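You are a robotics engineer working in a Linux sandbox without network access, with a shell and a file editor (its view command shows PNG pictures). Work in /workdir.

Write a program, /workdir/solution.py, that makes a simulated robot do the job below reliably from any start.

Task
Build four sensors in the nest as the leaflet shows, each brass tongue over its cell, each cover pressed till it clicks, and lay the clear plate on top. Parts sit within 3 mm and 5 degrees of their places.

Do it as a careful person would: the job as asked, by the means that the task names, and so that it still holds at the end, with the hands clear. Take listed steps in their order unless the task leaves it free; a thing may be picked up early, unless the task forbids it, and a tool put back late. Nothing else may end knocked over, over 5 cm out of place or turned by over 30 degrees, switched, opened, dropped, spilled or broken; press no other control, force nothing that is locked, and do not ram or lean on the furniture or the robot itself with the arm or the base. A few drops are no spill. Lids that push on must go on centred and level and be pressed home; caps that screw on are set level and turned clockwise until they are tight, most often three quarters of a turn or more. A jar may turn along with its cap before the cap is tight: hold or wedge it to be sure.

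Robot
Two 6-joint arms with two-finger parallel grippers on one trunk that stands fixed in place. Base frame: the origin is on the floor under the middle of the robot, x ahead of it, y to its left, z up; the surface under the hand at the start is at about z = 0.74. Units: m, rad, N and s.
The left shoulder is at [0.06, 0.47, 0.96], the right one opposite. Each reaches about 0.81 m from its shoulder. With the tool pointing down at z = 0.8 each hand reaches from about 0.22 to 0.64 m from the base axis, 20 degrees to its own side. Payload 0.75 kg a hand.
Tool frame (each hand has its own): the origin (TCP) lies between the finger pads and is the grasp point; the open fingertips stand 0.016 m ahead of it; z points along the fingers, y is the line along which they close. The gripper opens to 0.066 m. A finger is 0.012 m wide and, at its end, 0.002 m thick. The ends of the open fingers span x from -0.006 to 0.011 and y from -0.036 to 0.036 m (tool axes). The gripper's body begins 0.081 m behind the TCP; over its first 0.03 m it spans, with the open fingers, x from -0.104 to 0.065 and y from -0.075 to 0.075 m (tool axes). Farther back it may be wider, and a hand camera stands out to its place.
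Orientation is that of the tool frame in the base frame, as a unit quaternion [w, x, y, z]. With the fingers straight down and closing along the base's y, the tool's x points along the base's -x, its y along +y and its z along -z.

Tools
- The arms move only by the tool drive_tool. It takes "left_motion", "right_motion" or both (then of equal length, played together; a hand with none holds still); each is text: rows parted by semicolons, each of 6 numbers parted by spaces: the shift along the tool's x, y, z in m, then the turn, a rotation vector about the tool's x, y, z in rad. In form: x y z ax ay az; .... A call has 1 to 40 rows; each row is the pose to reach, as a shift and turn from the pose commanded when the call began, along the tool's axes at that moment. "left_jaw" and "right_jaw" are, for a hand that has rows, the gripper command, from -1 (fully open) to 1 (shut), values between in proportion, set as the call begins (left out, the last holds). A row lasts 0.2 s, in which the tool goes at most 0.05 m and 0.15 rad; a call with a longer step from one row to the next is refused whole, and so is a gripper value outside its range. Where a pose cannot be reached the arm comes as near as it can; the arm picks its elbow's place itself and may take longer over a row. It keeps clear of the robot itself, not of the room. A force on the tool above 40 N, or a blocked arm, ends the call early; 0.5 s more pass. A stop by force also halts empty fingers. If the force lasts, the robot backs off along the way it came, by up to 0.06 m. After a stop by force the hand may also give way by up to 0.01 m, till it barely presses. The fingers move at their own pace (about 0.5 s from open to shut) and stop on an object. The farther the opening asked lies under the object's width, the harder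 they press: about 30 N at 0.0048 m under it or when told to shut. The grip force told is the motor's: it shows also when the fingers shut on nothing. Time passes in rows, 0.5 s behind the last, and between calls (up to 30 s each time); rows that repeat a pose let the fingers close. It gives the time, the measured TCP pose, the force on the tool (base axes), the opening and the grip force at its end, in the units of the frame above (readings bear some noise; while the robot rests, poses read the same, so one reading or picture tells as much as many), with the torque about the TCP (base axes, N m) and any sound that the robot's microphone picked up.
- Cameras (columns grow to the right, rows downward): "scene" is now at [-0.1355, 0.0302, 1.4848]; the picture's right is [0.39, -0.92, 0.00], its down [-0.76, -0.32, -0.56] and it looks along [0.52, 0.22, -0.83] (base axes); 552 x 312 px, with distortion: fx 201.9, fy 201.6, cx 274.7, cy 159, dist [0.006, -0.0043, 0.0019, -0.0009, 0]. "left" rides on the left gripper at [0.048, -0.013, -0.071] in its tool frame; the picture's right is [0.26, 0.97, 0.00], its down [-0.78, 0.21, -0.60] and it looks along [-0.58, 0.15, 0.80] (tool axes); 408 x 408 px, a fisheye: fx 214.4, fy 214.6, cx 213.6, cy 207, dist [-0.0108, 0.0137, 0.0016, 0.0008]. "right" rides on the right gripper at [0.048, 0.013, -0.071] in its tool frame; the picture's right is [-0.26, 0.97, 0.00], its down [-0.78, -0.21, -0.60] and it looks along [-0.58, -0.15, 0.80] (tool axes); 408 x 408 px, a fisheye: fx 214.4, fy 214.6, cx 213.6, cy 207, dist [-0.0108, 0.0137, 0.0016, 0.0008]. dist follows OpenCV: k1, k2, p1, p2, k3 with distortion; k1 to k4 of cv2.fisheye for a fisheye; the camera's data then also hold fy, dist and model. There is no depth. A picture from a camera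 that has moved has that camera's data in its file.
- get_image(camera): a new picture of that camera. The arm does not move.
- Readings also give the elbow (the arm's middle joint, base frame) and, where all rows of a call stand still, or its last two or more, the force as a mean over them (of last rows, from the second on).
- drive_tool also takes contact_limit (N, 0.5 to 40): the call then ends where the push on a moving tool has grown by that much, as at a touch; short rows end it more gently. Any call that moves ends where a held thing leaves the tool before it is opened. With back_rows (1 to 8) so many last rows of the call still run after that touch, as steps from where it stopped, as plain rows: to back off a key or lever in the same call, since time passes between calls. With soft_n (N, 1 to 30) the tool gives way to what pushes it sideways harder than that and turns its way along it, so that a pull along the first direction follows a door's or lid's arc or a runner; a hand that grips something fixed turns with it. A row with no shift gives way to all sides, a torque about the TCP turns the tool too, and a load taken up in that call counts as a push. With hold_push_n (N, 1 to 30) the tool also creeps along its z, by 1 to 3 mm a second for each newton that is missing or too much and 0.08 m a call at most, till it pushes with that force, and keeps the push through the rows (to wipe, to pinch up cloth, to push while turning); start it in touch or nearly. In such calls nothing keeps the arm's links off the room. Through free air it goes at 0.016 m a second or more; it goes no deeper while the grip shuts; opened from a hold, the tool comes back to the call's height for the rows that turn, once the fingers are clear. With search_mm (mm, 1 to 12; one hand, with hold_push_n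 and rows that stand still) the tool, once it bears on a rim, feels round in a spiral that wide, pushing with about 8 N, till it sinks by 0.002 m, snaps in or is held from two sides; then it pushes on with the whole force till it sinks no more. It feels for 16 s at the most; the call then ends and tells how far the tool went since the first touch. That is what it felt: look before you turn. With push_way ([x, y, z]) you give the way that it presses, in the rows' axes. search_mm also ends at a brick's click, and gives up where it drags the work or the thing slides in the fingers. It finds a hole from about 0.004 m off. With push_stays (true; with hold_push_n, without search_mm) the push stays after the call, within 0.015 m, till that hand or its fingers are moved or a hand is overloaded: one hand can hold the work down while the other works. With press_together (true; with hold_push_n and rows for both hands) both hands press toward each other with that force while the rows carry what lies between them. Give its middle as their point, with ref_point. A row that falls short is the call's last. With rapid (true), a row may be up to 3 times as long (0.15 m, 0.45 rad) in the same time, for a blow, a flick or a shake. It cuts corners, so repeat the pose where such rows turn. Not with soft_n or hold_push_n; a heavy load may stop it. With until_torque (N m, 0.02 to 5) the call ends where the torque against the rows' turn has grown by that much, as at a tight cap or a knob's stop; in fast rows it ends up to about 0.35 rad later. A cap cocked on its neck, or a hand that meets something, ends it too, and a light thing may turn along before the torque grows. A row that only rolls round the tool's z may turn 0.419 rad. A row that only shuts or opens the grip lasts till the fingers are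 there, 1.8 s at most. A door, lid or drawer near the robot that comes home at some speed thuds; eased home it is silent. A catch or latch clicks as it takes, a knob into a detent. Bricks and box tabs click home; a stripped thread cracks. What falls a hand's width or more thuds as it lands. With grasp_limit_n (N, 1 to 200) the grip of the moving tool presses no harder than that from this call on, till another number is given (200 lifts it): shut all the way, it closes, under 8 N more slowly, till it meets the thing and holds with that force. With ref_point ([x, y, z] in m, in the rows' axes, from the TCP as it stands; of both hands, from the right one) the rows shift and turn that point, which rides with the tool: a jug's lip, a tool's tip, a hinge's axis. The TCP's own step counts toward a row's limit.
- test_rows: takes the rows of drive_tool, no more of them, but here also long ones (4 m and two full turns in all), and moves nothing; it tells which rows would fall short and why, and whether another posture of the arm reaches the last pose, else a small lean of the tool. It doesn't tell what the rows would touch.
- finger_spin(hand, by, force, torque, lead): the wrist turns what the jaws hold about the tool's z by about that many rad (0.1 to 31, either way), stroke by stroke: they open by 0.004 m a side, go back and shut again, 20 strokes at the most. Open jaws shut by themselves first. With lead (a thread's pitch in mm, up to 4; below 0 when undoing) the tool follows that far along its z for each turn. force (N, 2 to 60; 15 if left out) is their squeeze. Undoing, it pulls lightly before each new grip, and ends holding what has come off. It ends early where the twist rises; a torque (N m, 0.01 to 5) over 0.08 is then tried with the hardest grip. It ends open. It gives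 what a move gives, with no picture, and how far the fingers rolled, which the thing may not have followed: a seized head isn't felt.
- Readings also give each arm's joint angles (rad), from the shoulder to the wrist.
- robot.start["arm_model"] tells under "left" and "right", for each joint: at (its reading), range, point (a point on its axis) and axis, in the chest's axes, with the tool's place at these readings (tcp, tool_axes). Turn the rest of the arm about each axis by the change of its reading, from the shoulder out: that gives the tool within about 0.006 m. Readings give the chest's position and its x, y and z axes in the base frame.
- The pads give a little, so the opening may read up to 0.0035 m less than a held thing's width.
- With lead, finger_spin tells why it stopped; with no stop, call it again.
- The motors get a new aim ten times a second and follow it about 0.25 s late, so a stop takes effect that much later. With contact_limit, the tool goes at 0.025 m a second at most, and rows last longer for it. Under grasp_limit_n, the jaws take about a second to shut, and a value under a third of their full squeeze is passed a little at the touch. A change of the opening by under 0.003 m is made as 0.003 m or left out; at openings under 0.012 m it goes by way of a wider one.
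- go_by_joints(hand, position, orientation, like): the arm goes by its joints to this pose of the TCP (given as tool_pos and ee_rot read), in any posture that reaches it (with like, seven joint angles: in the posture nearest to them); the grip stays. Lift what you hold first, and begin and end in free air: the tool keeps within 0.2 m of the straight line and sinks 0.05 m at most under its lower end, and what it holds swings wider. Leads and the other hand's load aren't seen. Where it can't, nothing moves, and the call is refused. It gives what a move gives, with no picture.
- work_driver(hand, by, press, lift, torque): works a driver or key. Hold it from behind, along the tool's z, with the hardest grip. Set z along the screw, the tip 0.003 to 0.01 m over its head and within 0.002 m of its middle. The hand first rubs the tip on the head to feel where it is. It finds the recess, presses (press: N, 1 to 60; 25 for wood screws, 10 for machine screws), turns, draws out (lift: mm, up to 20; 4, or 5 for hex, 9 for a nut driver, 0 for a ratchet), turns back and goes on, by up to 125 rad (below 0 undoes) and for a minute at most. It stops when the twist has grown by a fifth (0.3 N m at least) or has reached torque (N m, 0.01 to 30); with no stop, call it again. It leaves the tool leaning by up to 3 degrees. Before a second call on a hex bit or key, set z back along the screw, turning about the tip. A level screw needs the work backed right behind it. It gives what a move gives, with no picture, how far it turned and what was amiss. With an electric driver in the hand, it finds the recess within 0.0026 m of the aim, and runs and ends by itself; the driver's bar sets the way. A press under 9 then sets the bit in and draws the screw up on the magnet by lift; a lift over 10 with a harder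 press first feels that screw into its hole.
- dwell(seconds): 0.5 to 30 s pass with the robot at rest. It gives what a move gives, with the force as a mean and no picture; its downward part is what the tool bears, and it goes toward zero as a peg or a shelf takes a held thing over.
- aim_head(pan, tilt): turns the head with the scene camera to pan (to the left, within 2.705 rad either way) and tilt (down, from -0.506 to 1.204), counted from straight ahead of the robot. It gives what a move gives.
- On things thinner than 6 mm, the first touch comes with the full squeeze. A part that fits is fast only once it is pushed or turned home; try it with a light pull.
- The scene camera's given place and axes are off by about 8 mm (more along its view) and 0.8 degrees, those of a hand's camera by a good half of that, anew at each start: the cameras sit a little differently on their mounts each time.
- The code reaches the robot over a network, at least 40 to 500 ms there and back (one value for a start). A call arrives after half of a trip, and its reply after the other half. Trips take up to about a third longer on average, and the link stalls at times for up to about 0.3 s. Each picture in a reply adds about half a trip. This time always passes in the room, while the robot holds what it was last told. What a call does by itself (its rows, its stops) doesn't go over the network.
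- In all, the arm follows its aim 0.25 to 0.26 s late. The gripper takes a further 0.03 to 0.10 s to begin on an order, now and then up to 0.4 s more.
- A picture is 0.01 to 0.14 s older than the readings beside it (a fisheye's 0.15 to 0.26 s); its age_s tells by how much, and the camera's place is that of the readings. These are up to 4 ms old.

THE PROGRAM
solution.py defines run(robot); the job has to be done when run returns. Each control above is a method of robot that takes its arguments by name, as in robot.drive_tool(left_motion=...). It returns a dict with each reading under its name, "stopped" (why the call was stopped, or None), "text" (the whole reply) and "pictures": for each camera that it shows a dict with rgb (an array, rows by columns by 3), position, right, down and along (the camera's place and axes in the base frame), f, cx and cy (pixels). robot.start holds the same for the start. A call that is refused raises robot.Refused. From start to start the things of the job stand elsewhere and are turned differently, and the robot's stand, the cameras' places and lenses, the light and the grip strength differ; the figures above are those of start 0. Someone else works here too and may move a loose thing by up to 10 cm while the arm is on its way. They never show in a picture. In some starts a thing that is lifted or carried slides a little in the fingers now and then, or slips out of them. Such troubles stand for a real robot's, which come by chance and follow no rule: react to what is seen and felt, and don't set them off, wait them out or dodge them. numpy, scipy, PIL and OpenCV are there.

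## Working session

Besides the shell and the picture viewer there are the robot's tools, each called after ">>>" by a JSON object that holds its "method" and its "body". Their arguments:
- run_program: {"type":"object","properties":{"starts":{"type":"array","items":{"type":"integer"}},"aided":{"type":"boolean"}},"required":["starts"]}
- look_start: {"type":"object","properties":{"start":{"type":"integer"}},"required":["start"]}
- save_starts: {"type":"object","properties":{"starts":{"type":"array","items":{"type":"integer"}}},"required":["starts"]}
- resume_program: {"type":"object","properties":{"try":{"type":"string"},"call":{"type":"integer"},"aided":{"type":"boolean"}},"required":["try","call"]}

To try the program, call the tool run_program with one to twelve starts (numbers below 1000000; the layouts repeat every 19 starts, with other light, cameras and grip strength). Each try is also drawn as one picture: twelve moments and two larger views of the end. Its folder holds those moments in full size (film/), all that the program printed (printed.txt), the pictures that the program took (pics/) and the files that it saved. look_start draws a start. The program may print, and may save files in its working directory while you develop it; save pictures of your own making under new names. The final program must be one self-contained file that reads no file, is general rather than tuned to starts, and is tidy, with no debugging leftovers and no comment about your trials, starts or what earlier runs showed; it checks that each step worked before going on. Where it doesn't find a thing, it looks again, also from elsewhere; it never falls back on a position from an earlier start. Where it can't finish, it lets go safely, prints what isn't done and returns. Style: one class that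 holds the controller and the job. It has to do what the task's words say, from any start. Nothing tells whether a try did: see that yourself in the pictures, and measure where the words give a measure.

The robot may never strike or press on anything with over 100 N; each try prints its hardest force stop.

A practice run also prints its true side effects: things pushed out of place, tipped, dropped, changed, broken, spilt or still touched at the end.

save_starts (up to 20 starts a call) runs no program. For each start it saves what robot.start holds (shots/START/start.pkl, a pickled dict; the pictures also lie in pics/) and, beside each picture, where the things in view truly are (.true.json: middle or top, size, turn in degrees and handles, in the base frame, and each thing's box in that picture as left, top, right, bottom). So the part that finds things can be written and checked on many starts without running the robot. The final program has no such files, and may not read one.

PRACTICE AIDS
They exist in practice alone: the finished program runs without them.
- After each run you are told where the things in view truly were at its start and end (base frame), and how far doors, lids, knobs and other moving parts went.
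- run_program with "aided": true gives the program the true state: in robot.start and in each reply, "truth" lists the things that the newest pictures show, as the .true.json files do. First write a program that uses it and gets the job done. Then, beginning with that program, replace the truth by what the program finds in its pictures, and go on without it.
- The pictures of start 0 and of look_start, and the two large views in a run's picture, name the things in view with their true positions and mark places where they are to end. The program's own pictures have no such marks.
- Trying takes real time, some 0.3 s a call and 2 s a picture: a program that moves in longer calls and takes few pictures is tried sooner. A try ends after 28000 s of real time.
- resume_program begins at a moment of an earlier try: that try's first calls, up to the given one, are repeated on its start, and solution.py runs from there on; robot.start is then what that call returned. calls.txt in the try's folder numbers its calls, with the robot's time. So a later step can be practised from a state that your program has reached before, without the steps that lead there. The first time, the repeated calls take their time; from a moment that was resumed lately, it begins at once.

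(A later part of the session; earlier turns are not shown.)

```bash
cd /workdir; wc -l src/*.py dev/*.py
```

```text
   144 src/a_geom.py
   170 src/b_shape.py
   203 src/c_vis.py
   178 src/d_find.py
   100 src/e_plan.py
   273 src/f_ctl.py
   333 src/g_job.py
    76 dev/base.py
     7 dev/build.py
  1401 dev/core.py
    56 dev/mdl.py
    19 dev/mont.py
    31 dev/reach.py
    54 dev/rp.py
    19 dev/t1.py
    27 dev/t2.py
    28 dev/t3.py
    20 dev/t4.py
    18 dev/t5.py
    14 dev/t6.py
    21 dev/t7.py
    14 dev/t8.py
    12 dev/t9.py
    30 dev/tplan.py
    55 dev/vis0.py
   197 dev/vis1.py
    34 dev/wrap.py
  3534 total
```

```bash
cd /workdir; cat src/a_geom.py src/b_shape.py src/c_vis.py
```

```text
"""Builds four sensors in the nest as the leaflet shows and lays the clear plate on top.

The arms' readings are several degrees off, so all fine work is done by sight: outline models of
the parts are fitted to the hand cameras' pictures, and a held part is steered relative to the seat
that shows in the same picture. Poses are 4 x 4 matrices; units are m, rad, N and s.
"""
from functools import lru_cache
from types import SimpleNamespace as Record

import cv2
import numpy as np
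from scipy.optimize import least_squares
from scipy.spatial.transform import Rotation

MM = 0.001
DEG = np.pi / 180
UP = np.array([0.0, 0.0, 1.0])


# ---------------------------------------------------------------- poses

def pose(place=(0, 0, 0), turn=(0, 0, 0)):
    """The pose with this place and this rotation vector or matrix."""
    T = np.eye(4)
    T[:3, :3] = turn if np.ndim(turn) == 2 else cv2.Rodrigues(np.array(turn, float))[0]
    T[:3, 3] = place
    return T


def about(axis, angle):
    """A turn about the x, y or z axis (0, 1, 2)."""
    T, a, b = np.eye(4), (axis + 1) % 3, (axis + 2) % 3
    T[a, a] = T[b, b] = np.cos(angle)
    T[b, a] = np.sin(angle)
    T[a, b] = -T[b, a]
    return T


def flat(x, y, z, yaw=0.0):
    return pose((x, y, z)) @ about(2, yaw)


def raised(T, height):
    return pose(UP * height) @ T


def inverse(T):
    return pose(-T[:3, 3] @ T[:3, :3], T[:3, :3].T)


def apply(T, points):
    return np.asarray(points) @ T[:3, :3].T + T[:3, 3]


def change(start, end):
    """The shift and rotation vector that lead from one pose to another, in the first one's axes."""
    T = inverse(start) @ end
    return np.r_[T[:3, 3], Rotation.from_matrix(T[:3, :3]).as_rotvec()]


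def changed(T, step):
    return T @ pose(step[:3], step[3:])


def yaw_of(T):
    return np.arctan2(T[1, 0] - T[0, 1], T[0, 0] + T[1, 1])


def slope_of(T):
    return np.arccos(np.clip(T[2, 2], -1, 1))


def levelled(T):
    return flat(*T[:3, 3], yaw_of(T))


def nearest_half_turn(T, like):
    """Of the two poses of a thing that looks the same turned by half, the one more like another."""
    return T if T[:3, 0] @ like[:3, 0] > 0 else T @ about(2, np.pi)


def norm(v):
    return np.linalg.norm(v, axis=-1)


def unit(v):
    return v / np.maximum(norm(v), 1e-12)[..., None]


# ---------------------------------------------------------------- the arms' kinematics

UPPER_ARM = np.array([0.05955, 0.0, 0.3])
FOREARM = 0.3
HAND = 0.1997
FLANGE = about(1, np.pi / 2)
DOWN = about(1, np.pi)
WRIST_REACH = 0.600
JOINT_LOW = np.array([-2.9, -1.7, 0.3, -2.0, 0.3, -2.97])
JOINT_HIGH = np.array([2.9, 1.15, 2.9, 2.0, 2.12, 2.97])


def tool_pose(arm, q):
    T = pose(arm.shoulder) @ about(2, arm.side * q[0]) @ about(1, q[1]) @ pose(UPPER_ARM)
    T = T @ about(1, q[2] - np.pi / 2) @ pose((FOREARM, 0, 0))
    T = T @ about(0, arm.side * q[3]) @ about(1, q[4]) @ about(0, arm.side * q[5])
    return T @ pose((HAND, 0, 0)) @ FLANGE


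def joints_for(arm, T):
    """Joint angles (elbow up) for one tool pose or a stack of them; beyond reach the elbow is straight."""
    wrist = T[..., :3, 3] - HAND * T[..., :3, 2] - arm.shoulder
    d, upper = norm(wrist), norm(UPPER_ARM)
    heading = np.arctan2(wrist[..., 1], wrist[..., 0])
    rise = np.arcsin(wrist[..., 2] / d)
    first = rise + np.arccos(np.clip((upper ** 2 + d ** 2 - FOREARM ** 2) / (2 * upper * d), -1, 1))
    second = rise - np.arccos(np.clip((FOREARM ** 2 + d ** 2 - upper ** 2) / (2 * FOREARM * d), -1, 1))
    lift = np.arctan2(UPPER_ARM[2], UPPER_ARM[0]) - first
    along = np.stack([np.cos(heading) * np.cos(second), np.sin(heading) * np.cos(second), np.sin(second)], -1)
    across = np.stack([-np.sin(heading), np.cos(heading), 0 * heading], -1)
    M = np.stack([along, across, np.cross(along, across)], -2) @ T[..., :3, :3] @ FLANGE[:3, :3].T
    return np.stack([arm.side * heading, lift, np.pi / 2 - second - lift,
                     arm.side * np.arctan2(M[..., 1, 0], -M[..., 2, 0]), np.arccos(np.clip(M[..., 0, 0], -1, 1)),
                     arm.side * np.arctan2(M[..., 0, 1], M[..., 0, 2])], -1)


def stretch(arm, T):
    """The distance from the shoulder to the wrist."""
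    return norm(T[..., :3, 3] - HAND * T[..., :3, 2] - arm.shoulder)


def reachable(arm, T, spare=0.0):
    q = joints_for(arm, T) - arm.offset
    bend = q[..., 2] - np.arctan2(UPPER_ARM[0], UPPER_ARM[2])
    span = (norm(UPPER_ARM) + FOREARM) * np.cos(bend / 2)
    within = ((q > JOINT_LOW + 10 * spare) & (q < JOINT_HIGH - 10 * spare)).all(-1)
    return within & (np.maximum(span, stretch(arm, T)) < WRIST_REACH - spare)


def jacobian(arm, q, point):
    """How each joint shifts a point of the tool (rows 0 to 2) and turns it (rows 3 to 5), in base axes."""
    T = tool_pose(arm, q) @ pose(point)
    J = np.array([change(T, tool_pose(arm, q + step) @ pose(point)) for step in np.eye(6) * 1e-5]).T * 1e5
    return np.vstack([T[:3, :3] @ J[:3], T[:3, :3] @ J[3:]])


# ---------------------------------------------------------------- shapes (given in mm)
# A shape is a set of convex solids and of points along their edges. Each point knows the way its
# edge runs, the two faces that meet there, how well it shows as an outline (rim) and as an inner
# edge (crease), and, if that is known, how the colour changes across it going outward (tint).

RED, GOLD, DARK = (-0.7, 0.7, 0.3), (-0.7, -0.2, 0.9), (0.4, 0.4, 0.4)
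FIELDS = ("at", "way", "face", "other", "out", "rim", "crease", "length", "tint")


def oblong(x0, x1, y0, y1, radius=0.0):
    corners = np.array([[x1, y1], [x0, y1], [x0, y0], [x1, y0]], float)
    if not radius:
        return corners
    centres = corners - radius * np.sign(corners - corners.mean(0))
    angles = (np.arange(4)[:, None] + np.linspace(0, 1, 5)) * np.pi / 2
    return (centres[:, None] + radius * np.stack([np.cos(angles), np.sin(angles)], -1)).reshape(-1, 2)


def circle(radius, x=0.0, sides=24):
    angles = np.arange(sides) * 2 * np.pi / sides
    return radius * (1 + 3.3 / sides ** 2) * np.c_[np.cos(angles), np.sin(angles)] + (x, 0)


def ring(outline, z):
    return np.c_[outline, np.full(len(outline), z)]


def edge_points(start, end, face, other, rim, crease, tint, spacing):
    length = norm(end - start)
    count = np.maximum(1, np.round(length / (spacing * MM))).astype(int)
    i = np.repeat(np.arange(len(start)), count)
    share = (np.arange(len(i)) - np.repeat(np.cumsum(count) - count, count) + 0.5) / count[i]
    return Record(at=start[i] + (end - start)[i] * share[:, None], way=unit(end - start)[i], face=face[i],
                  other=other[i], out=unit(face + other)[i], rim=np.full(len(i), float(rim)),
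                  crease=(crease * np.ones(len(start)))[i], length=(length / count)[i],
                  tint=np.tile(np.array(tint, float), (len(i), 1)), solids=[])


def loft(rings, T=np.eye(4), rim=1.0, crease=0.5, tint=(0, 0, 0), spacing=2.0):
    """The convex solid between two rings of corners."""
    V = np.array([apply(T, r * MM) for r in rings])
    W = np.roll(V, -1, 1)
    sides = unit(np.cross(W[1] - V[0], V[1] - W[0]))
    bottom, top = (np.tile(sign * unit(np.cross(V[k], W[k]).sum(0)), (len(sides), 1)) for k, sign in ((0, -1), (1, 1)))
    face, other = np.vstack([bottom, sides, sides]), np.vstack([sides, top, np.roll(sides, 1, 0)])
    shape = edge_points(np.vstack([V[0], V[1], V[0]]), np.vstack([W[0], W[1], V[1]]), face, other,
                        rim, ((face * other).sum(1) < 0.8) * crease * rim, tint, spacing)
    normals, corners = np.vstack([sides, bottom[:1], top[:1]]), V.reshape(-1, 3)
    shape.solids = [Record(planes=np.c_[normals, -(corners @ normals.T).max(0)], corners=corners)]
    return shape


def prism(outline, z0, z1, T=np.eye(4), **look):
    return loft([ring(outline, z0), ring(outline, z1)], T, **look)


def mark(outline, z, T=np.eye(4), rim=2.0, tint=(0, 0, 0)):
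    """A flat, coloured patch on a top face."""
    corners, up = apply(T, ring(outline, z + 0.1) * MM), np.tile(T[:3, 2], (len(outline), 1))
    shape = edge_points(corners, np.roll(corners, -1, 0), up, up, rim, rim, tint, 2.0)
    shape.out = np.cross(shape.way, T[:3, 2])
    return shape


def joined(shapes):
    return Record(solids=sum((s.solids for s in shapes), []),
                  **{name: np.concatenate([getattr(s, name) for s in shapes]) for name in FIELDS})


def moved_solids(solids, T):
    back = inverse(T)
    return [Record(planes=s.planes @ back, corners=apply(T, s.corners)) for s in solids]


def moved(shape, T):
    copy = Record(**vars(shape))
    copy.at, copy.solids = apply(T, shape.at), moved_solids(shape.solids, T)
    for name in ("way", "face", "other", "out"):
        setattr(copy, name, getattr(shape, name) @ T[:3, :3].T)
    return copy


def brackets(half_x, half_y, thick, leg, z0, z1, T, rim):
    """Four L-shaped walls round the corners of a pocket."""
    walls = []
    for a, b in oblong(-1, 1, -1, 1):
        for along_x, along_y in ((leg, 0), (0, leg)):
            xs = sorted((a * (half_x - along_x), a * (half_x + thick)))
            ys = sorted((b * (half_y - along_y), b * (half_y + thick)))
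            walls.append(prism(oblong(*xs, *ys), z0, z1, T, rim=rim))
    return walls


NEST_HEIGHT = 12 * MM
PIN_X, PIN_HEIGHT = 103 * MM, 44 * MM
POCKETS = [flat(x * 47.5 * MM, y * 33.4 * MM, 0, (1 - y) * np.pi / 2) for x, y in ((-1, 1), (1, 1), (-1, -1), (1, -1))]
ARROW = np.array([[3.9, 24.5], [3.9, 36.2], [9.3, 36.2], [0, 48.4], [-9.3, 36.2], [-3.9, 36.2], [-3.9, 24.5]])
ARROW_MIDDLE = np.array([0, 35.9 * MM, 0])


def nest_shape():
    slab = prism(oblong(-120, 120, -85, 85), -12, 0, crease=1.0, spacing=3.0)
    slab.rim, slab.crease = (weight * (slab.at[:, 2] > -0.1 * MM) for weight in (slab.rim, slab.crease))
    pieces = [slab] + [prism(circle(3.6, side * PIN_X / MM, 12), 0, PIN_HEIGHT / MM, rim=0.5) for side in (-1, 1)]
    for pocket in POCKETS:
        pieces += [mark(ARROW, 0, pocket, tint=RED)] + brackets(37, 18, 3, 13, 0, 5, pocket, 0.5)
    return joined(pieces)


def shell_shape():
    pieces = [prism(oblong(-36, 36, -17, 17, 8), 0, 6.3, crease=0.3),
              prism(oblong(-33.5, 33.5, -14.5, 14.5, 5), 6.3, 9, rim=0.3),
              mark(circle(7.1, -17.5), 9, tint=GOLD), prism(oblong(-8.75, 8.75, 17, 21), 1, 9, rim=0.3)]
    pieces += [prism(oblong(13.2, 14.8, -3, 3), 9, 11.7, flat(-17.5 * MM, 0, 0, angle * DEG), rim=0.5)
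               for angle in (45, 135, 225, 315)]
    pieces += brackets(11.75, 10.6, 1.6, 5, 9, 11.7, pose((14.75 * MM, 0, 0)), 0.5)
    stem = pose((0, 18.6 * MM, 5.6 * MM)) @ about(0, 0.35 - np.pi / 2)
    pieces += [prism(circle(radius, sides=12), z0, z1, stem, rim=rim, crease=0)
               for radius, z0, z1, rim in ((6.6, 2, 22, 0.7), (6.2, 22, 29.4, 0.3), (3.3, 29.4, 41, 0.7))]
    return joined(pieces)


def cell_shape():
    disc = prism(circle(12.25), 0, 5, crease=1.0)
    disc.rim *= np.where(disc.at[:, 2] > 0.1 * MM, 1.0, 0.3)
    return joined([disc])


def module_shape():
    return joined([prism(oblong(-13, 13, -11.5, 11.5), 3.2, 5.4, crease=0), prism(oblong(-11, 11, -9.7, 9.7), 0, 3.2, rim=0.1),
                   prism(oblong(-0.9, 8.9, -6.85, 6.85), 5.4, 8),
                   prism(oblong(-28, -8, -3, 3), 5.6, 6.4, crease=0, tint=GOLD)])


def cover_shape():
    return joined([prism(oblong(-36, 36, -17, 17, 8), 0, 12, crease=0.7), mark(circle(1.8, sides=8), 12, tint=DARK)])


def plate_shape():
    sheet = prism(oblong(-114, 114, -40, 40), 0, 12, crease=1.0, spacing=4.0)
    holes = [mark(circle(5.1, side * PIN_X / MM, 12), 12, rim=1.0) for side in (-1, 1)]
    return joined([sheet, prism(circle(14), 12, 34, rim=2.0, crease=0.15)] + holes)


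TIP = np.array([3.1 * MM, 0, 16 * MM])


@lru_cache(64)
def finger_shape(gap):
    """Both fingers, in tool axes."""
    pieces = []
    for side in (1, -1):
        half = gap / MM / 2
        rings = [np.array([[x1, side * (half + outer), z], [x0, side * (half + outer), z],
                           [x0, side * (half + inner), z], [x1, side * (half + inner), z]])[::side]
                 for x0, x1, inner, outer, z in ((-23.3, 19.8, 5.7, 28.1, -44), (-1.7, 7.9, 0.15, 1.9, 15.75))]
        finger = loft(rings, crease=0, tint=DARK, spacing=1.5)
        finger.rim *= finger.at[:, 2] > -40 * MM
        root = prism(oblong(-27, 27, *sorted((side * (half + 3.5), side * (half + 31.5)))), -81, -45, rim=0, spacing=5)
        pieces += [finger, root]
    return joined(pieces)


SHAPES = dict(nest=nest_shape(), shell=shell_shape(), cell=cell_shape(), module=module_shape(),
              cover=cover_shape(), plate=plate_shape())
GRIPPER_BODY = joined([prism(oblong(*across), *along, spacing=5) for across, along in (
    ((-38, 42, -68, 68), (-115, -78)), ((38, 64, -26, 26), (-88, -63)), ((-106, -38, -44, 44), (-137, -96)))])
BODY_IN_VIEW = prism(oblong(-200, -60, -150, 150), -50, -42, spacing=100)


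# ---------------------------------------------------------------- fitting shapes to pictures
# A view is a hand camera's picture with the camera's pose T, the picture's colour gradients and a
# mask (free) of the pixels that the gripper itself doesn't cover.

CONTRAST = np.array([[1 / 3, 1 / 3, 1 / 3], [1.5, -1.5, 0], [0.75, 0.75, -1.5]], np.float32)


def make_view(picture):
    view = Record(rgb=picture["rgb"], focal=np.array([picture["f"], picture["fy"]]),
                  centre=np.array([picture["cx"], picture["cy"]]), bend=np.array(picture["dist"]), T=np.eye(4))
    smooth = cv2.GaussianBlur(view.rgb.astype(np.float32), (0, 0), 0.6)
    view.slopes = [cv2.Sobel(smooth, cv2.CV_32F, 1 - k, k, scale=1 / 8) for k in (0, 1)]
    rows, columns = np.indices(view.rgb.shape[:2])
    view.lit = np.hypot(columns - view.centre[0], rows - view.centre[1]) < 1.11 * view.focal[0]
    view.free, view.blurred, view.colours = view.lit, {}, colour_classes(view.rgb)
    return view


def to_pixels(view, points):
    """Where points given in the camera's axes show in its fisheye picture."""
    radius = np.maximum(norm(points[..., :2]), 1e-12)
    angle = np.arctan2(radius, points[..., 2])
    scale = angle * np.polyval([*view.bend[::-1], 1], angle ** 2) / radius
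    return points[..., :2] * scale[..., None] * view.focal + view.centre


def project(view, points):
    return to_pixels(view, apply(inverse(view.T), points))


def on_plane(view, pixels, z):
    """Where the rays through these pixels meet the level plane at height z."""
    way = (np.asarray(pixels, float) - view.centre) / view.focal
    angle = bent = norm(way)
    for _ in range(8):
        angle = bent / np.polyval([*view.bend[::-1], 1], np.minimum(angle, 1.2) ** 2)
    rays = np.concatenate([unit(way) * np.sin(angle)[..., None], np.cos(angle)[..., None]], -1) @ view.T[:3, :3].T
    return view.T[:3, 3] + rays * ((z - view.T[2, 3]) / np.minimum(rays[..., 2:], -0.02))


def sample(image, pixels, how=cv2.INTER_LINEAR):
    pixels = np.asarray(pixels, np.float32)
    grid = pixels.reshape(-1, pixels.shape[-2], 2)
    return cv2.remap(image, grid, None, how).reshape(pixels.shape[:-1] + image.shape[2:])


def is_free(view, pixels):
    return sample(view.free.astype(np.uint8), pixels, cv2.INTER_NEAREST) > 0


def silhouette(view, solids, margin):
    """The mask of the pixels that these solids cover, widened by some pixels."""
    mask = np.zeros(view.free.shape, np.uint8)
    for solid in solids:
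        points = apply(inverse(view.T), solid.corners)
        hull = cv2.convexHull((points[:, :2] / np.maximum(points[:, 2:], 2 * MM)).astype(np.float32))[:, 0]
        rays = unit(ring(hull, 1.0))
        outline = rays[:, None] + (np.roll(rays, -1, 0) - rays)[:, None] * np.linspace(0, 1, 12)[:, None]
        cv2.fillPoly(mask, [np.round(to_pixels(view, outline.reshape(-1, 3))).astype(np.int32)], 1)
    return cv2.dilate(mask, cv2.getStructuringElement(cv2.MORPH_ELLIPSE, (2 * margin + 1,) * 2)) > 0


def hidden(points, eye, solids):
    """Which points the solids hide from the eye."""
    covered = np.zeros(len(points), bool)
    distance, way = norm(eye - points), unit(eye - points)
    for solid in solids:
        middle = solid.corners.mean(0)
        near = np.flatnonzero(way @ unit(eye - middle) > np.sqrt(max(
            1 - (norm(solid.corners - middle).max() / norm(eye - middle)) ** 2, 0)) - 1e-4)
        height = points[near] @ solid.planes[:, :3].T + solid.planes[:, 3] + 0.05 * MM
        rate = way[near] @ solid.planes[:, :3].T
        meets = -height / np.where(np.abs(rate) < 1e-9, 1e-9, rate)
        enters = np.where(rate < 0, meets, 0).max(1, initial=0)
        leaves = np.minimum(np.where(rate >= 0, meets, 9).min(1), distance[near])
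        covered[near] |= leaves - enters > 0.4 * MM
    return covered


def edges_in_view(view, shape, T, others=()):
    """The indices and weights of the shape's edge points that should show."""
    eye = apply(inverse(T), view.T[:3, 3])
    first, second = (((eye - shape.at) * face).sum(1) > 0 for face in (shape.face, shape.other))
    weight = np.where(first != second, shape.rim, (first & second) * shape.crease)
    i = np.flatnonzero(weight > 0)
    i = i[is_free(view, project(view, apply(T, shape.at[i])))]
    i = i[~hidden(shape.at[i], eye, shape.solids)]
    i = i[~hidden(apply(T, shape.at[i]), view.T[:3, 3], others)]
    return i, weight[i]


def edge_pixels(view, shape, T, i):
    """Each edge point's pixel, outward normal there, length in pixels, and how its pixel moves with it."""
    seen = inverse(view.T) @ T
    points = apply(seen, shape.at[i])
    pixels = to_pixels(view, points)
    rate = (to_pixels(view, points[:, None] + 1e-5 * seen[:3, :3].T) - pixels[:, None]) * 1e5
    along, outward = (np.einsum("ni,nij->nj", way[i], rate) for way in (shape.way, shape.out))
    normal = unit(along)[:, ::-1] * (-1, 1)
    normal *= np.where((normal * outward).sum(1) < 0, -1, 1)[:, None]
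    return pixels, normal, norm(along) * shape.length[i], rate


def edge_strength(slopes, pixels, normal, tint, how):
    """How strong an edge across the normal each pixel shows, and how well it runs the right way."""
    right, down = (sample(slope, pixels, how) for slope in slopes)
    across = right * normal[..., :1] + down * normal[..., 1:]
    size, askew = norm(across @ CONTRAST.T), norm((down * normal[..., :1] - right * normal[..., 1:]) @ CONTRAST.T)
    strength = np.where(tint.any(-1), np.maximum((across * tint).sum(-1), 0), size)
    return strength, size ** 2 / (size ** 2 + 2 * askew ** 2 + 1e-6)


def match_edges(view, shape, T, i, reach):
    """How far along its normal each point finds its edge, how clear that is, and how the pose moves it."""
    pixels, normal, length, rate = edge_pixels(view, shape, T, i)
    steps = np.arange(-reach - 0.5, reach + 0.75, 0.5)
    strength, aligned = edge_strength(view.slopes, pixels[:, None] + steps[:, None] * normal[:, None],
                                      normal[:, None], shape.tint[i, None], cv2.INTER_CUBIC)
    before, here, after = strength[:, :-2], strength[:, 1:-1], strength[:, 2:]
    clear = here / (here + 6) * aligned[:, 1:-1] * (here >= before) * (here > after) * (here > 1.5)
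    best = np.arange(len(i)), (clear * np.exp(-(steps[1:-1] / reach) ** 2)).argmax(1)
    curve = np.minimum(before[best] - 2 * here[best] + after[best], -1e-6)
    offset = steps[best[1] + 1] + 0.25 * np.clip((before[best] - after[best]) / curve, -1, 1)
    pull = np.einsum("nij,nj->ni", rate, normal)
    return offset, clear[best], np.minimum(length, 4) / 3, np.c_[pull, np.cross(shape.at[i], pull)]


def spread(shift, lift, tilt, yaw):
    """The covariance of a pose with these deviations along and about its level and upright axes."""
    return np.diag(np.array([shift, shift, lift, tilt, tilt, yaw]) ** 2)


def fit(views, shape, T, cov, reaches=(4, 3, 2, 2), expected=None, others=(), slack=0.0):
    """Refines the pose T, expected with covariance cov; each camera may be off by slack."""
    expected, prior, size = T if expected is None else expected, np.linalg.inv(cov), 6 + 3 * len(views)
    for turn, reach in enumerate(reaches):
        if turn in (0, 2):
            shown = [edges_in_view(view, shape, T, others) for view in views]
            if sum(len(i) for i, _ in shown) < 8:
                return Record(T=T, cov=cov, score=0.0, amount=0.0)
            shifts = np.zeros(size - 6)
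        rows = []
        for k, (view, (i, weight)) in enumerate(zip(views, shown)):
            if len(i):
                own = slice(3 * k, 3 * k + 3)
                offset, clear, share, rate = match_edges(view, shape, T @ pose(shifts[own]), i, reach)
                extra = np.zeros((len(i), size - 6))
                extra[:, own] = rate[:, :3]
                rows.append(np.c_[offset, clear, share * weight, rate, extra])
        offset, clear, weight, *_ = (table := np.vstack(rows)).T
        J, step = table[:, 3:], np.zeros(size)
        hold = np.eye(size) / max(slack, 1e-7) ** 2
        hold[:6, :6] = prior
        for k in range(5):
            trust = weight * clear / (1 + ((offset - J @ step) / max(0.5, reach / (1.5 + k))) ** 2) ** 2
            trust = trust / max(0.5, reach / 4) ** 2
            system = J.T @ (J * trust[:, None]) + hold
            step = np.linalg.solve(system, J.T @ (trust * offset) - hold @ np.r_[change(expected, T), shifts])
        T, shifts = changed(T, step[:6]), shifts + step[6:]
    score = (weight * clear * np.exp(-(offset - J @ step) ** 2 / 0.8)).sum() / weight.sum()
    return Record(T=T, cov=np.linalg.inv(system)[:6, :6], score=score, amount=weight.sum())


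def grid(*axes):
    """All combinations of (half range, step) along some axes."""
    ticks = [np.arange(-round(half / step), round(half / step) + 1) * step for half, step in axes]
    return np.stack(np.meshgrid(*ticks), -1).reshape(-1, len(axes))


def sweep(view, shape, T, shifts, blur, others=()):
    """The edge strength under the shape's outline for each of these shifts (in base axes) of its pose."""
    i, weight = edges_in_view(view, shape, T, others)
    if len(i) < 8:
        return np.zeros(len(shifts))
    if blur not in view.blurred:
        view.blurred[blur] = [cv2.GaussianBlur(s * view.free[..., None], (0, 0), blur) * (1 + blur) for s in view.slopes]
    _, normal, length, _ = edge_pixels(view, shape, T, i)
    total = np.cumsum(weight * np.minimum(length, 4))
    pick = np.searchsorted(total, (np.arange(100) + 0.5) / 100 * total[-1])
    pixels = project(view, apply(T, shape.at[i[pick]]) + shifts[:, None])
    strength, aligned = edge_strength(view.blurred[blur], pixels, normal[pick], shape.tint[i[pick]], cv2.INTER_LINEAR)
    return (strength / (strength + 10) * aligned).mean(1)


def search(view, shape, poses, shifts, blur=1.5, keep=3, others=()):
    """The few best, clearly different, among all these poses with all these shifts."""
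    scores = np.array([sweep(view, shape, T, shifts, blur, others) for T in poses])
    marks, found, outlines = shape.at[::max(1, len(shape.at) // 12)], [], []
    for k in np.argsort(-scores.ravel())[:200]:
        T = pose(shifts[k % len(shifts)]) @ poses[k // len(shifts)]
        outline = project(view, apply(T, marks))
        if all(norm(outline - other).mean() > 2.5 * blur for other in outlines):
            found.append(T)
            outlines.append(outline)
            if len(found) == keep:
                break
    return found


def best_of(fits):
    return max(fits, key=lambda result: result.score, default=Record(score=0.0, amount=0.0))
```

```bash
cd /workdir; cat src/d_find.py src/e_plan.py
```

```text
# ---------------------------------------------------------------- finding things by colour

MAT_HEIGHT = 0.75
CLEAR_SIGHT = np.array([-np.sin(0.22), 0, np.cos(0.22)])
SURVEY = ((0.46, 0.44, -1.57, 0), (0.46, 0.24, -1.57, 0), (0.46, 0.04, -1.57, 0),
          (0.58, 0.14, 0, 0), (0.58, 0.36, 0, 0), (0.36, 0.34, 0, 0), (0.35, 0.08, 0.4, 0))
CALIBRATION_VIEWS = ((0.2, -2.2, 0.1), (0.17, -1.0, 0.55), (0.17, 0.1, 0.0), (0.17, 1.1, 0.55), (0.2, 2.3, 0.1))


def whiten(cov):
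    return np.linalg.inv(np.linalg.cholesky(cov))


def red_marks(view, z):
    """The middles of the red patches on the plane at height z that are as large as the nest's arrows."""
    r, g, b = np.moveaxis(cv2.GaussianBlur(view.rgb.astype(np.float32), (0, 0), 0.8), -1, 0)
    red = (r - 2 * g + b > 0.1 * (r + g + b) + 6) & (r > 1.25 * g) & (r > b) & view.free
    marks = []
    for outline in cv2.findContours(red.astype(np.uint8), cv2.RETR_EXTERNAL, cv2.CHAIN_APPROX_NONE)[0]:
        points = on_plane(view, outline[:, 0], z)
        moments = cv2.moments((points[:, :2] / MM).astype(np.float32))
        if 50 < moments["m00"] < 450 and norm(points - view.T[:3, 3]).max() < 0.42:
            marks.append((moments["m00"], np.array([moments["m10"], moments["m01"], 0]) / moments["m00"] * MM + z * UP))
    return [middle for _, middle in sorted(marks, key=lambda m: -m[0])[:6]]


MAT, WOOD, GREEN, BRASS, GREY, BLACK, GLARE = range(7)
HUES = np.array([[-0.55, 0.0], [0.25, -0.38], [-0.55, -0.62], [0.2, -0.95], [0.0, 0.02]], np.float32)


def colour_classes(rgb):
    """Each pixel's colour class, after balancing the picture's cast and brightness on the mat."""
    smooth = cv2.GaussianBlur(rgb.astype(np.float32), (0, 0), 0.8) + 6
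    hue, light = np.log(smooth[..., ::2] / smooth[..., 1:2]), smooth[..., 1]
    teal = (hue[..., 0] < -0.25) & (hue[..., 1] - hue[..., 0] > 0.25) & (light > 50)
    level = 150
    if teal.sum() > 1000:
        hue, level = hue + np.clip(HUES[MAT] - np.median(hue[teal], 0), -0.15, 0.15) * (0.6, 1), np.median(light[teal])
    classes = norm(hue[..., None, :] - HUES).argmin(-1).astype(np.uint8)
    classes[(light < 0.6 * level) & ((classes == GREY) | (light < 0.22 * level))] = BLACK
    classes[smooth.min(-1) > 215] = GLARE
    return classes


def patch(x0, x1, y0, y1, z, *colours):
    """Points on a top face, with the colour classes that it may show."""
    points = grid((0.5, 0.25), (0.5, 0.25)) * (x1 - x0, y1 - y0) + ((x0 + x1) / 2, (y0 + y1) / 2)
    return ring(points, z) * MM, colours


# For each kind of part: how many there are; the height at which it usually rests over the mat; the
# step and the reach of a search; the turn after which it looks the same and the step of the turns
# tried; the blob that betrays it (height, inner and outer radius, worth of each colour class); its paint.
KINDS = dict(
    plate=Record(sure=0.33, count=1, rest=8 * MM, grain=3 * MM, reach=9 * MM, period=180, turn=3,
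                 blob=(30, 12, 30, {BLACK: 1}),
                 paint=[patch(-8, 8, -8, 8, 34, BLACK), patch(24, 100, -30, 30, 12, MAT, GREY, WOOD, GLARE),
                        patch(-100, -24, -30, 30, 12, MAT, GREY, WOOD, GLARE)]),
    shell=Record(sure=0.33, count=4, rest=0, grain=4 * MM, reach=24 * MM, period=360, turn=10,
                 blob=(8, 15, 50, {BLACK: 1, GREY: 0.6, BRASS: 1}),
                 paint=[patch(-21, -14, -3.5, 3.5, 9, BRASS, WOOD, GLARE), patch(7, 22, -8, 8, 9, BLACK, GREY),
                        patch(-7, -2, -11, 11, 9, BLACK, GREY)]),
    cover=Record(sure=0.55, count=4, rest=0, grain=4 * MM, reach=24 * MM, period=180, turn=10,
                 blob=(11, 15, 46, {GREY: 1, GLARE: 0.9, BLACK: 0.7}),
                 paint=[patch(x - 6, x + 6, -11, 11, 12, GREY, GLARE, BLACK) for x in (-19, 19)]),
    module=Record(sure=0.3, count=4, rest=0, grain=2.2 * MM, reach=11 * MM, period=360, turn=15,
                  blob=(5, 12, 28, {GREEN: 1.6, BRASS: 1, GLARE: 0.5, GREY: 0.2}),
                  paint=[patch(-10, 10, y - 0.5, y + 0.5, 5.4, GREEN, GLARE) for y in (-9.3, 9.3)]
                  + [patch(-25, -14, -1, 1, 6.4, BRASS, WOOD, GLARE)]),
    cell=Record(sure=0.5, count=4, rest=8 * MM, grain=2 * MM, reach=10 * MM, period=1, turn=1,
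                blob=(12, 10, 21, {GREY: 1, GLARE: 1, BLACK: 1, WOOD: 0.9}),
                paint=[patch(-7, 7, -7, 7, 5, GREY, GLARE, BLACK, WOOD)]))

MAP_STEP = 2 * MM
MAP = np.stack(np.meshgrid(np.arange(0.2, 0.76, MAP_STEP), np.arange(-0.64, 0.64, MAP_STEP), indexing="ij"), -1)
LEVEL = [np.eye(4)]
TILTS = [about(2, way) @ about(0, angle * DEG) @ about(2, -way)
         for angle in (22, 45) for way in np.arange(8) * np.pi / 4]


def sharpness(view, points):
    """How finely a view shows a level surface at these points, in pixels per square mm."""
    way = view.T[:3, 3] - points
    upright = way[..., 2] / norm(way)
    return (view.focal[0] * MM / norm(way)) ** 2 * upright * (upright > 0.45) * is_free(view, project(view, points))


def colour_map(views, z):
    """The share of each colour class on the level plane at height z; all zero where no view shows it."""
    points = np.dstack([MAP, np.full(MAP.shape[:2], z)])
    shares = np.zeros(MAP.shape[:2] + (GLARE + 1,), np.float32)
    for view in views:
        fine = sharpness(view, points)
        classes = sample(view.colours, project(view, points), cv2.INTER_NEAREST)
        shares += np.eye(GLARE + 1, dtype=np.float32)[classes] * (fine ** 2 * (fine > 0.2))[..., None]
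    return shares / np.maximum(shares.sum(-1, keepdims=True), 1e-9)


def map_cell(points):
    cells = np.round((points[..., :2] - MAP[0, 0]) / MAP_STEP).astype(int)
    return tuple(np.clip(cells[..., k], 0, MAP.shape[k] - 1) for k in (0, 1))


def map_outline(solids):
    """The map's cells over which these solids stand."""
    mask = np.zeros(MAP.shape[:2], np.uint8)
    for solid in solids:
        cells = np.round((solid.corners[:, :2] - MAP[0, 0]) / MAP_STEP)[:, ::-1].astype(np.int32)
        cv2.fillConvexPoly(mask, cv2.convexHull(cells), 1)
    return mask > 0


def map_distance(mask):
    """Each cell's distance from the masked ones."""
    return cv2.distanceTransform((~mask).astype(np.uint8), cv2.DIST_L2, 5) * MAP_STEP


def mat_outline(shares):
    """The map's cells inside the mat's edge."""
    teal = cv2.morphologyEx((shares[..., MAT] > 0.6).astype(np.uint8), cv2.MORPH_OPEN, np.ones((7, 7), np.uint8))
    box = cv2.boxPoints(cv2.minAreaRect(cv2.findNonZero(teal)))
    return cv2.fillConvexPoly(np.zeros_like(teal), np.round(box).astype(np.int32), 1) > 0


def blobs(views, kind, ground, allowed):
    """The places where the colours hint at a part of this kind, the likeliest first."""
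    height, inner, outer, worth = KINDS[kind].blob
    value = colour_map(views, ground + height * MM) @ np.array([worth.get(c, 0) for c in range(GLARE + 1)], np.float32)
    distance = norm(grid((outer + 4, 2), (outer + 4, 2))).reshape(2 * round(outer / 2 + 2) + 1, -1)
    core, halo = distance <= inner, np.abs(distance - outer) <= 4
    response = cv2.filter2D(value * allowed, -1, core / core.sum()) - 0.8 * cv2.filter2D(value * allowed, -1, halo / halo.sum())
    places = []
    while response.max() > 0.15 and len(places) < 14:
        place = MAP[np.unravel_index(response.argmax(), response.shape)]
        places.append(np.r_[place, ground + height * MM])
        response[norm(MAP - place) < outer * MM] = 0
    return places


def paint_match(views, kind, T):
    """The share of a part's patches that show their colours."""
    shares = []
    for points, colours in KINDS[kind].paint:
        pixels = [(view, project(view, apply(T, points))) for view in views]
        seen = np.concatenate([sample(view.colours, p, cv2.INTER_NEAREST)[is_free(view, p)] for view, p in pixels])
        shares.append(np.isin(seen, colours).mean() if len(seen) else 0.7)
    return np.mean(shares)


def judged(result, views, kind):
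    """Weighs a fit's score by the part's colours."""
    result.score *= 0.3 + 0.7 * paint_match(views, kind, result.T)
    return result


def identify(views, kind, place, ground, tilts):
    """The best fit of a part of this kind round a place, in the views that show it best."""
    traits, shape = KINDS[kind], SHAPES[kind]
    around = place + ring(circle(traits.blob[2] * 0.7 * MM, sides=8), 0)
    worth = [sharpness(view, around).mean() * (sharpness(view, around) > 0).mean() ** 2 for view in views]
    views = [views[k] for k in np.argsort(worth)[::-1][:3] if worth[k] > 0.3 * max(worth)]
    upright = tilts is LEVEL
    middle = pose(-UP * (place[2] - ground - traits.rest))
    poses = [pose(place) @ tilt @ about(2, yaw * DEG) @ middle for tilt in tilts
             for yaw in np.arange(0, traits.period, traits.turn * (1 if upright else 1.5))]
    cov = spread(10 * MM, 6 * MM, 0.02 if upright else 0.3, 0.2)
    fits = []
    for view in views[:2 if upright else 1]:
        sight = place - view.T[:3, 3]
        steps = grid((traits.reach, traits.grain), (traits.reach, traits.grain), (10 * MM * (norm(sight) < 0.17), 10 * MM))
        shifts = steps * (1, 1, 0) + steps[:, 2:] * sight / sight[2]
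        blur = round(0.55 * traits.grain * view.focal[0] / norm(sight) * 2) / 2
        for T in search(view, shape, poses, shifts, blur, 2 if upright else 6):
            rough = fit([view], shape, T, cov, (2 * blur + 2, 2 * blur + 1, blur + 2, 3))
            fits.append(judged(fit(views, shape, rough.T, cov, (6, 4, 3, 2, 2), slack=2 * MM), views, kind))
    return best_of(fits)


# ---------------------------------------------------------------- grips, seats and clearances

WIDEST = 0.066
OPEN_GRIPPER = joined([GRIPPER_BODY, finger_shape(WIDEST)])
PARKED = dict(left=pose((0.33, 0.52, 0.95)) @ DOWN, right=pose((0.33, -0.52, 0.95)) @ DOWN)
MAT_THICKNESS = 11 * MM

# Where each part sits (a shell in its pocket, the plate on the nest, the rest in the shell), how far
# over that place it meets its guides, how much play these leave, and its weight.
SEATS = dict(shell=Record(T=np.eye(4), entry=5 * MM, play=1.0 * MM, weight=0.3),
             cell=Record(T=pose((-17.5 * MM, 0, 9 * MM)), entry=2.7 * MM, play=1.0 * MM, weight=0.0),
             module=Record(T=pose((14.75 * MM, 0, 9 * MM)), entry=2.7 * MM, play=1.0 * MM, weight=0.0),
             cover=Record(T=pose((0, 0, 6.3 * MM)), entry=2.7 * MM, play=1.0 * MM, weight=0.1),
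             plate=Record(T=pose((0, 0, 18.3 * MM)), entry=25.7 * MM, play=1.5 * MM, weight=2.5))


def make_grips(width, turns, places, steepest=45, extra=0.0, rough=False):
    """Tool poses in a part's axes: the lowest point of the pads at (x, z), the tool leaning about the closing line."""
    grips = []
    for turn in turns:
        for x, z, cost in places:
            for lean in np.arange(-steepest, steepest + 1, 5) * DEG:
                corner = TIP + (4.8 * MM * np.clip(lean / 0.4, -1, 1), 0, 0)
                height = z * MM + (4.8 * MM - abs(corner[0] - TIP[0])) * abs(np.sin(lean))
                T = flat(x * MM, 0, height, turn * DEG) @ about(1, -lean) @ DOWN @ pose(-corner)
                grips.append(Record(T=T, width=width * MM, rough=rough, cost=extra + cost + ((lean + 0.15) / 0.5) ** 2))
    return grips


GRIPS = dict(
    shell=make_grips(34, (0, 180), [(s * x, z, c + d) for s in (-1, 1) for x, c in ((15, 0), (18, 0.3)) for z, d in ((1.5, 0), (3, 1))]),
    cell=make_grips(24.5, (0, 90, 180, 270), [(0, 0.8, 0)]),
    module=make_grips(23, (0, 180), [(0, 2.2, 0)]) + make_grips(34.7, (48.5, 131.5, 228.5, 311.5), [(0, 1.2, 0)], 45, 3, True),
    cover=make_grips(34, (0, 180), [(s * x, z, c + d) for s in (-1, 1) for x, c in ((14, 0), (19, 0.5)) for z, d in ((3.5, 0), (6, 1))]),
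    plate=make_grips(28, range(0, 360, 15), [(0, 16, 0)], 55))


def look_alikes(kind, T):
    """The poses in which a part looks the same."""
    turns = dict(cell=range(0, 360, 15), cover=(0, 180), plate=(0, 180)).get(kind, (0,))
    return [T @ about(2, turn * DEG) for turn in turns]


def strain(arm, T):
    """The cost of working at these tool poses: high near the arm's limits, infinite beyond them."""
    within = reachable(arm, T, 2 * MM) & reachable(arm, pose(UP * 0.02) @ T, 1 * MM)
    cost = np.maximum(stretch(arm, T) - 0.57, 0) ** 2 / 0.022 ** 2 + (joints_for(arm, T)[..., 5] / 3) ** 6
    return np.where(within, cost, np.inf)


def drawn_in(arm, T):
    """The pose, drawn toward the shoulder as far as the arm's reach demands."""
    inward = unit((arm.shoulder - T[:3, 3] + HAND * T[:3, 2]) * (1, 1, 0))
    for distance in np.arange(0, 0.2, 1 * MM):
        if reachable(arm, pose(inward * distance) @ T):
            return pose(inward * distance) @ T
    return T


def depth_gap(points, solids, most):
    """The least distance of the points from the solids, negative inside them, up to a bound."""
    for solid in solids:
        low, high = solid.corners.min(0) - most, solid.corners.max(0) + most
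        near = points[((points > low) & (points < high)).all(1)]
        most = (near @ solid.planes[:, :3].T + solid.planes[:, 3]).max(1).min(initial=most)
    return most


def distance_between(mover, T, fixed, most=0.012):
    points, solids = apply(T, mover.at), moved_solids(mover.solids, T)
    low, high = points.min(0) - most, points.max(0) + most
    near = [s for s in fixed.solids if (s.corners.max(0) > low).all() and (s.corners.min(0) < high).all()]
    inside = fixed.at[((fixed.at > low) & (fixed.at < high)).all(1)]
    return min(depth_gap(points, near, most), depth_gap(inside, solids, most))


def droop(arm, q):
    """How far each joint sags under its load, and by how much more it trails through friction."""
    lever = -jacobian(arm, q, (0, 0, -0.11))[2]
    sag = lever * (0, 0.043, 0.033, 0.2, 0.023, 0)
    if arm.held is not None:
        sag = sag - jacobian(arm, q, TIP)[2] * SEATS[arm.held.kind].weight / STIFFNESS
    return sag, np.array([0.004, 0.0015, 0.007, 0.002, 0.002, 0.005]) + np.abs(lever) * (0, 0.024, 0, 0, 0, 0)


STIFFNESS = np.array([43, 265, 227, 15, 37, 15])


def within_reach(q):
    return np.clip(q, JOINT_LOW + (0, 0, 0.13, 0, 0, -0.05), JOINT_HIGH + 0.05)


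def slide_spread(held, deviations):
    """The covariance of a held part's pose, from deviations along and about the tool's axes at the fingertips."""
    X = pose(-TIP) @ held
    A = np.kron(np.eye(2), X[:3, :3].T)
    A[:3, 3:] = X[:3, :3].T @ np.cross(np.eye(3), X[:3, 3]).T
    return A @ np.diag(np.square(deviations)) @ A.T
```

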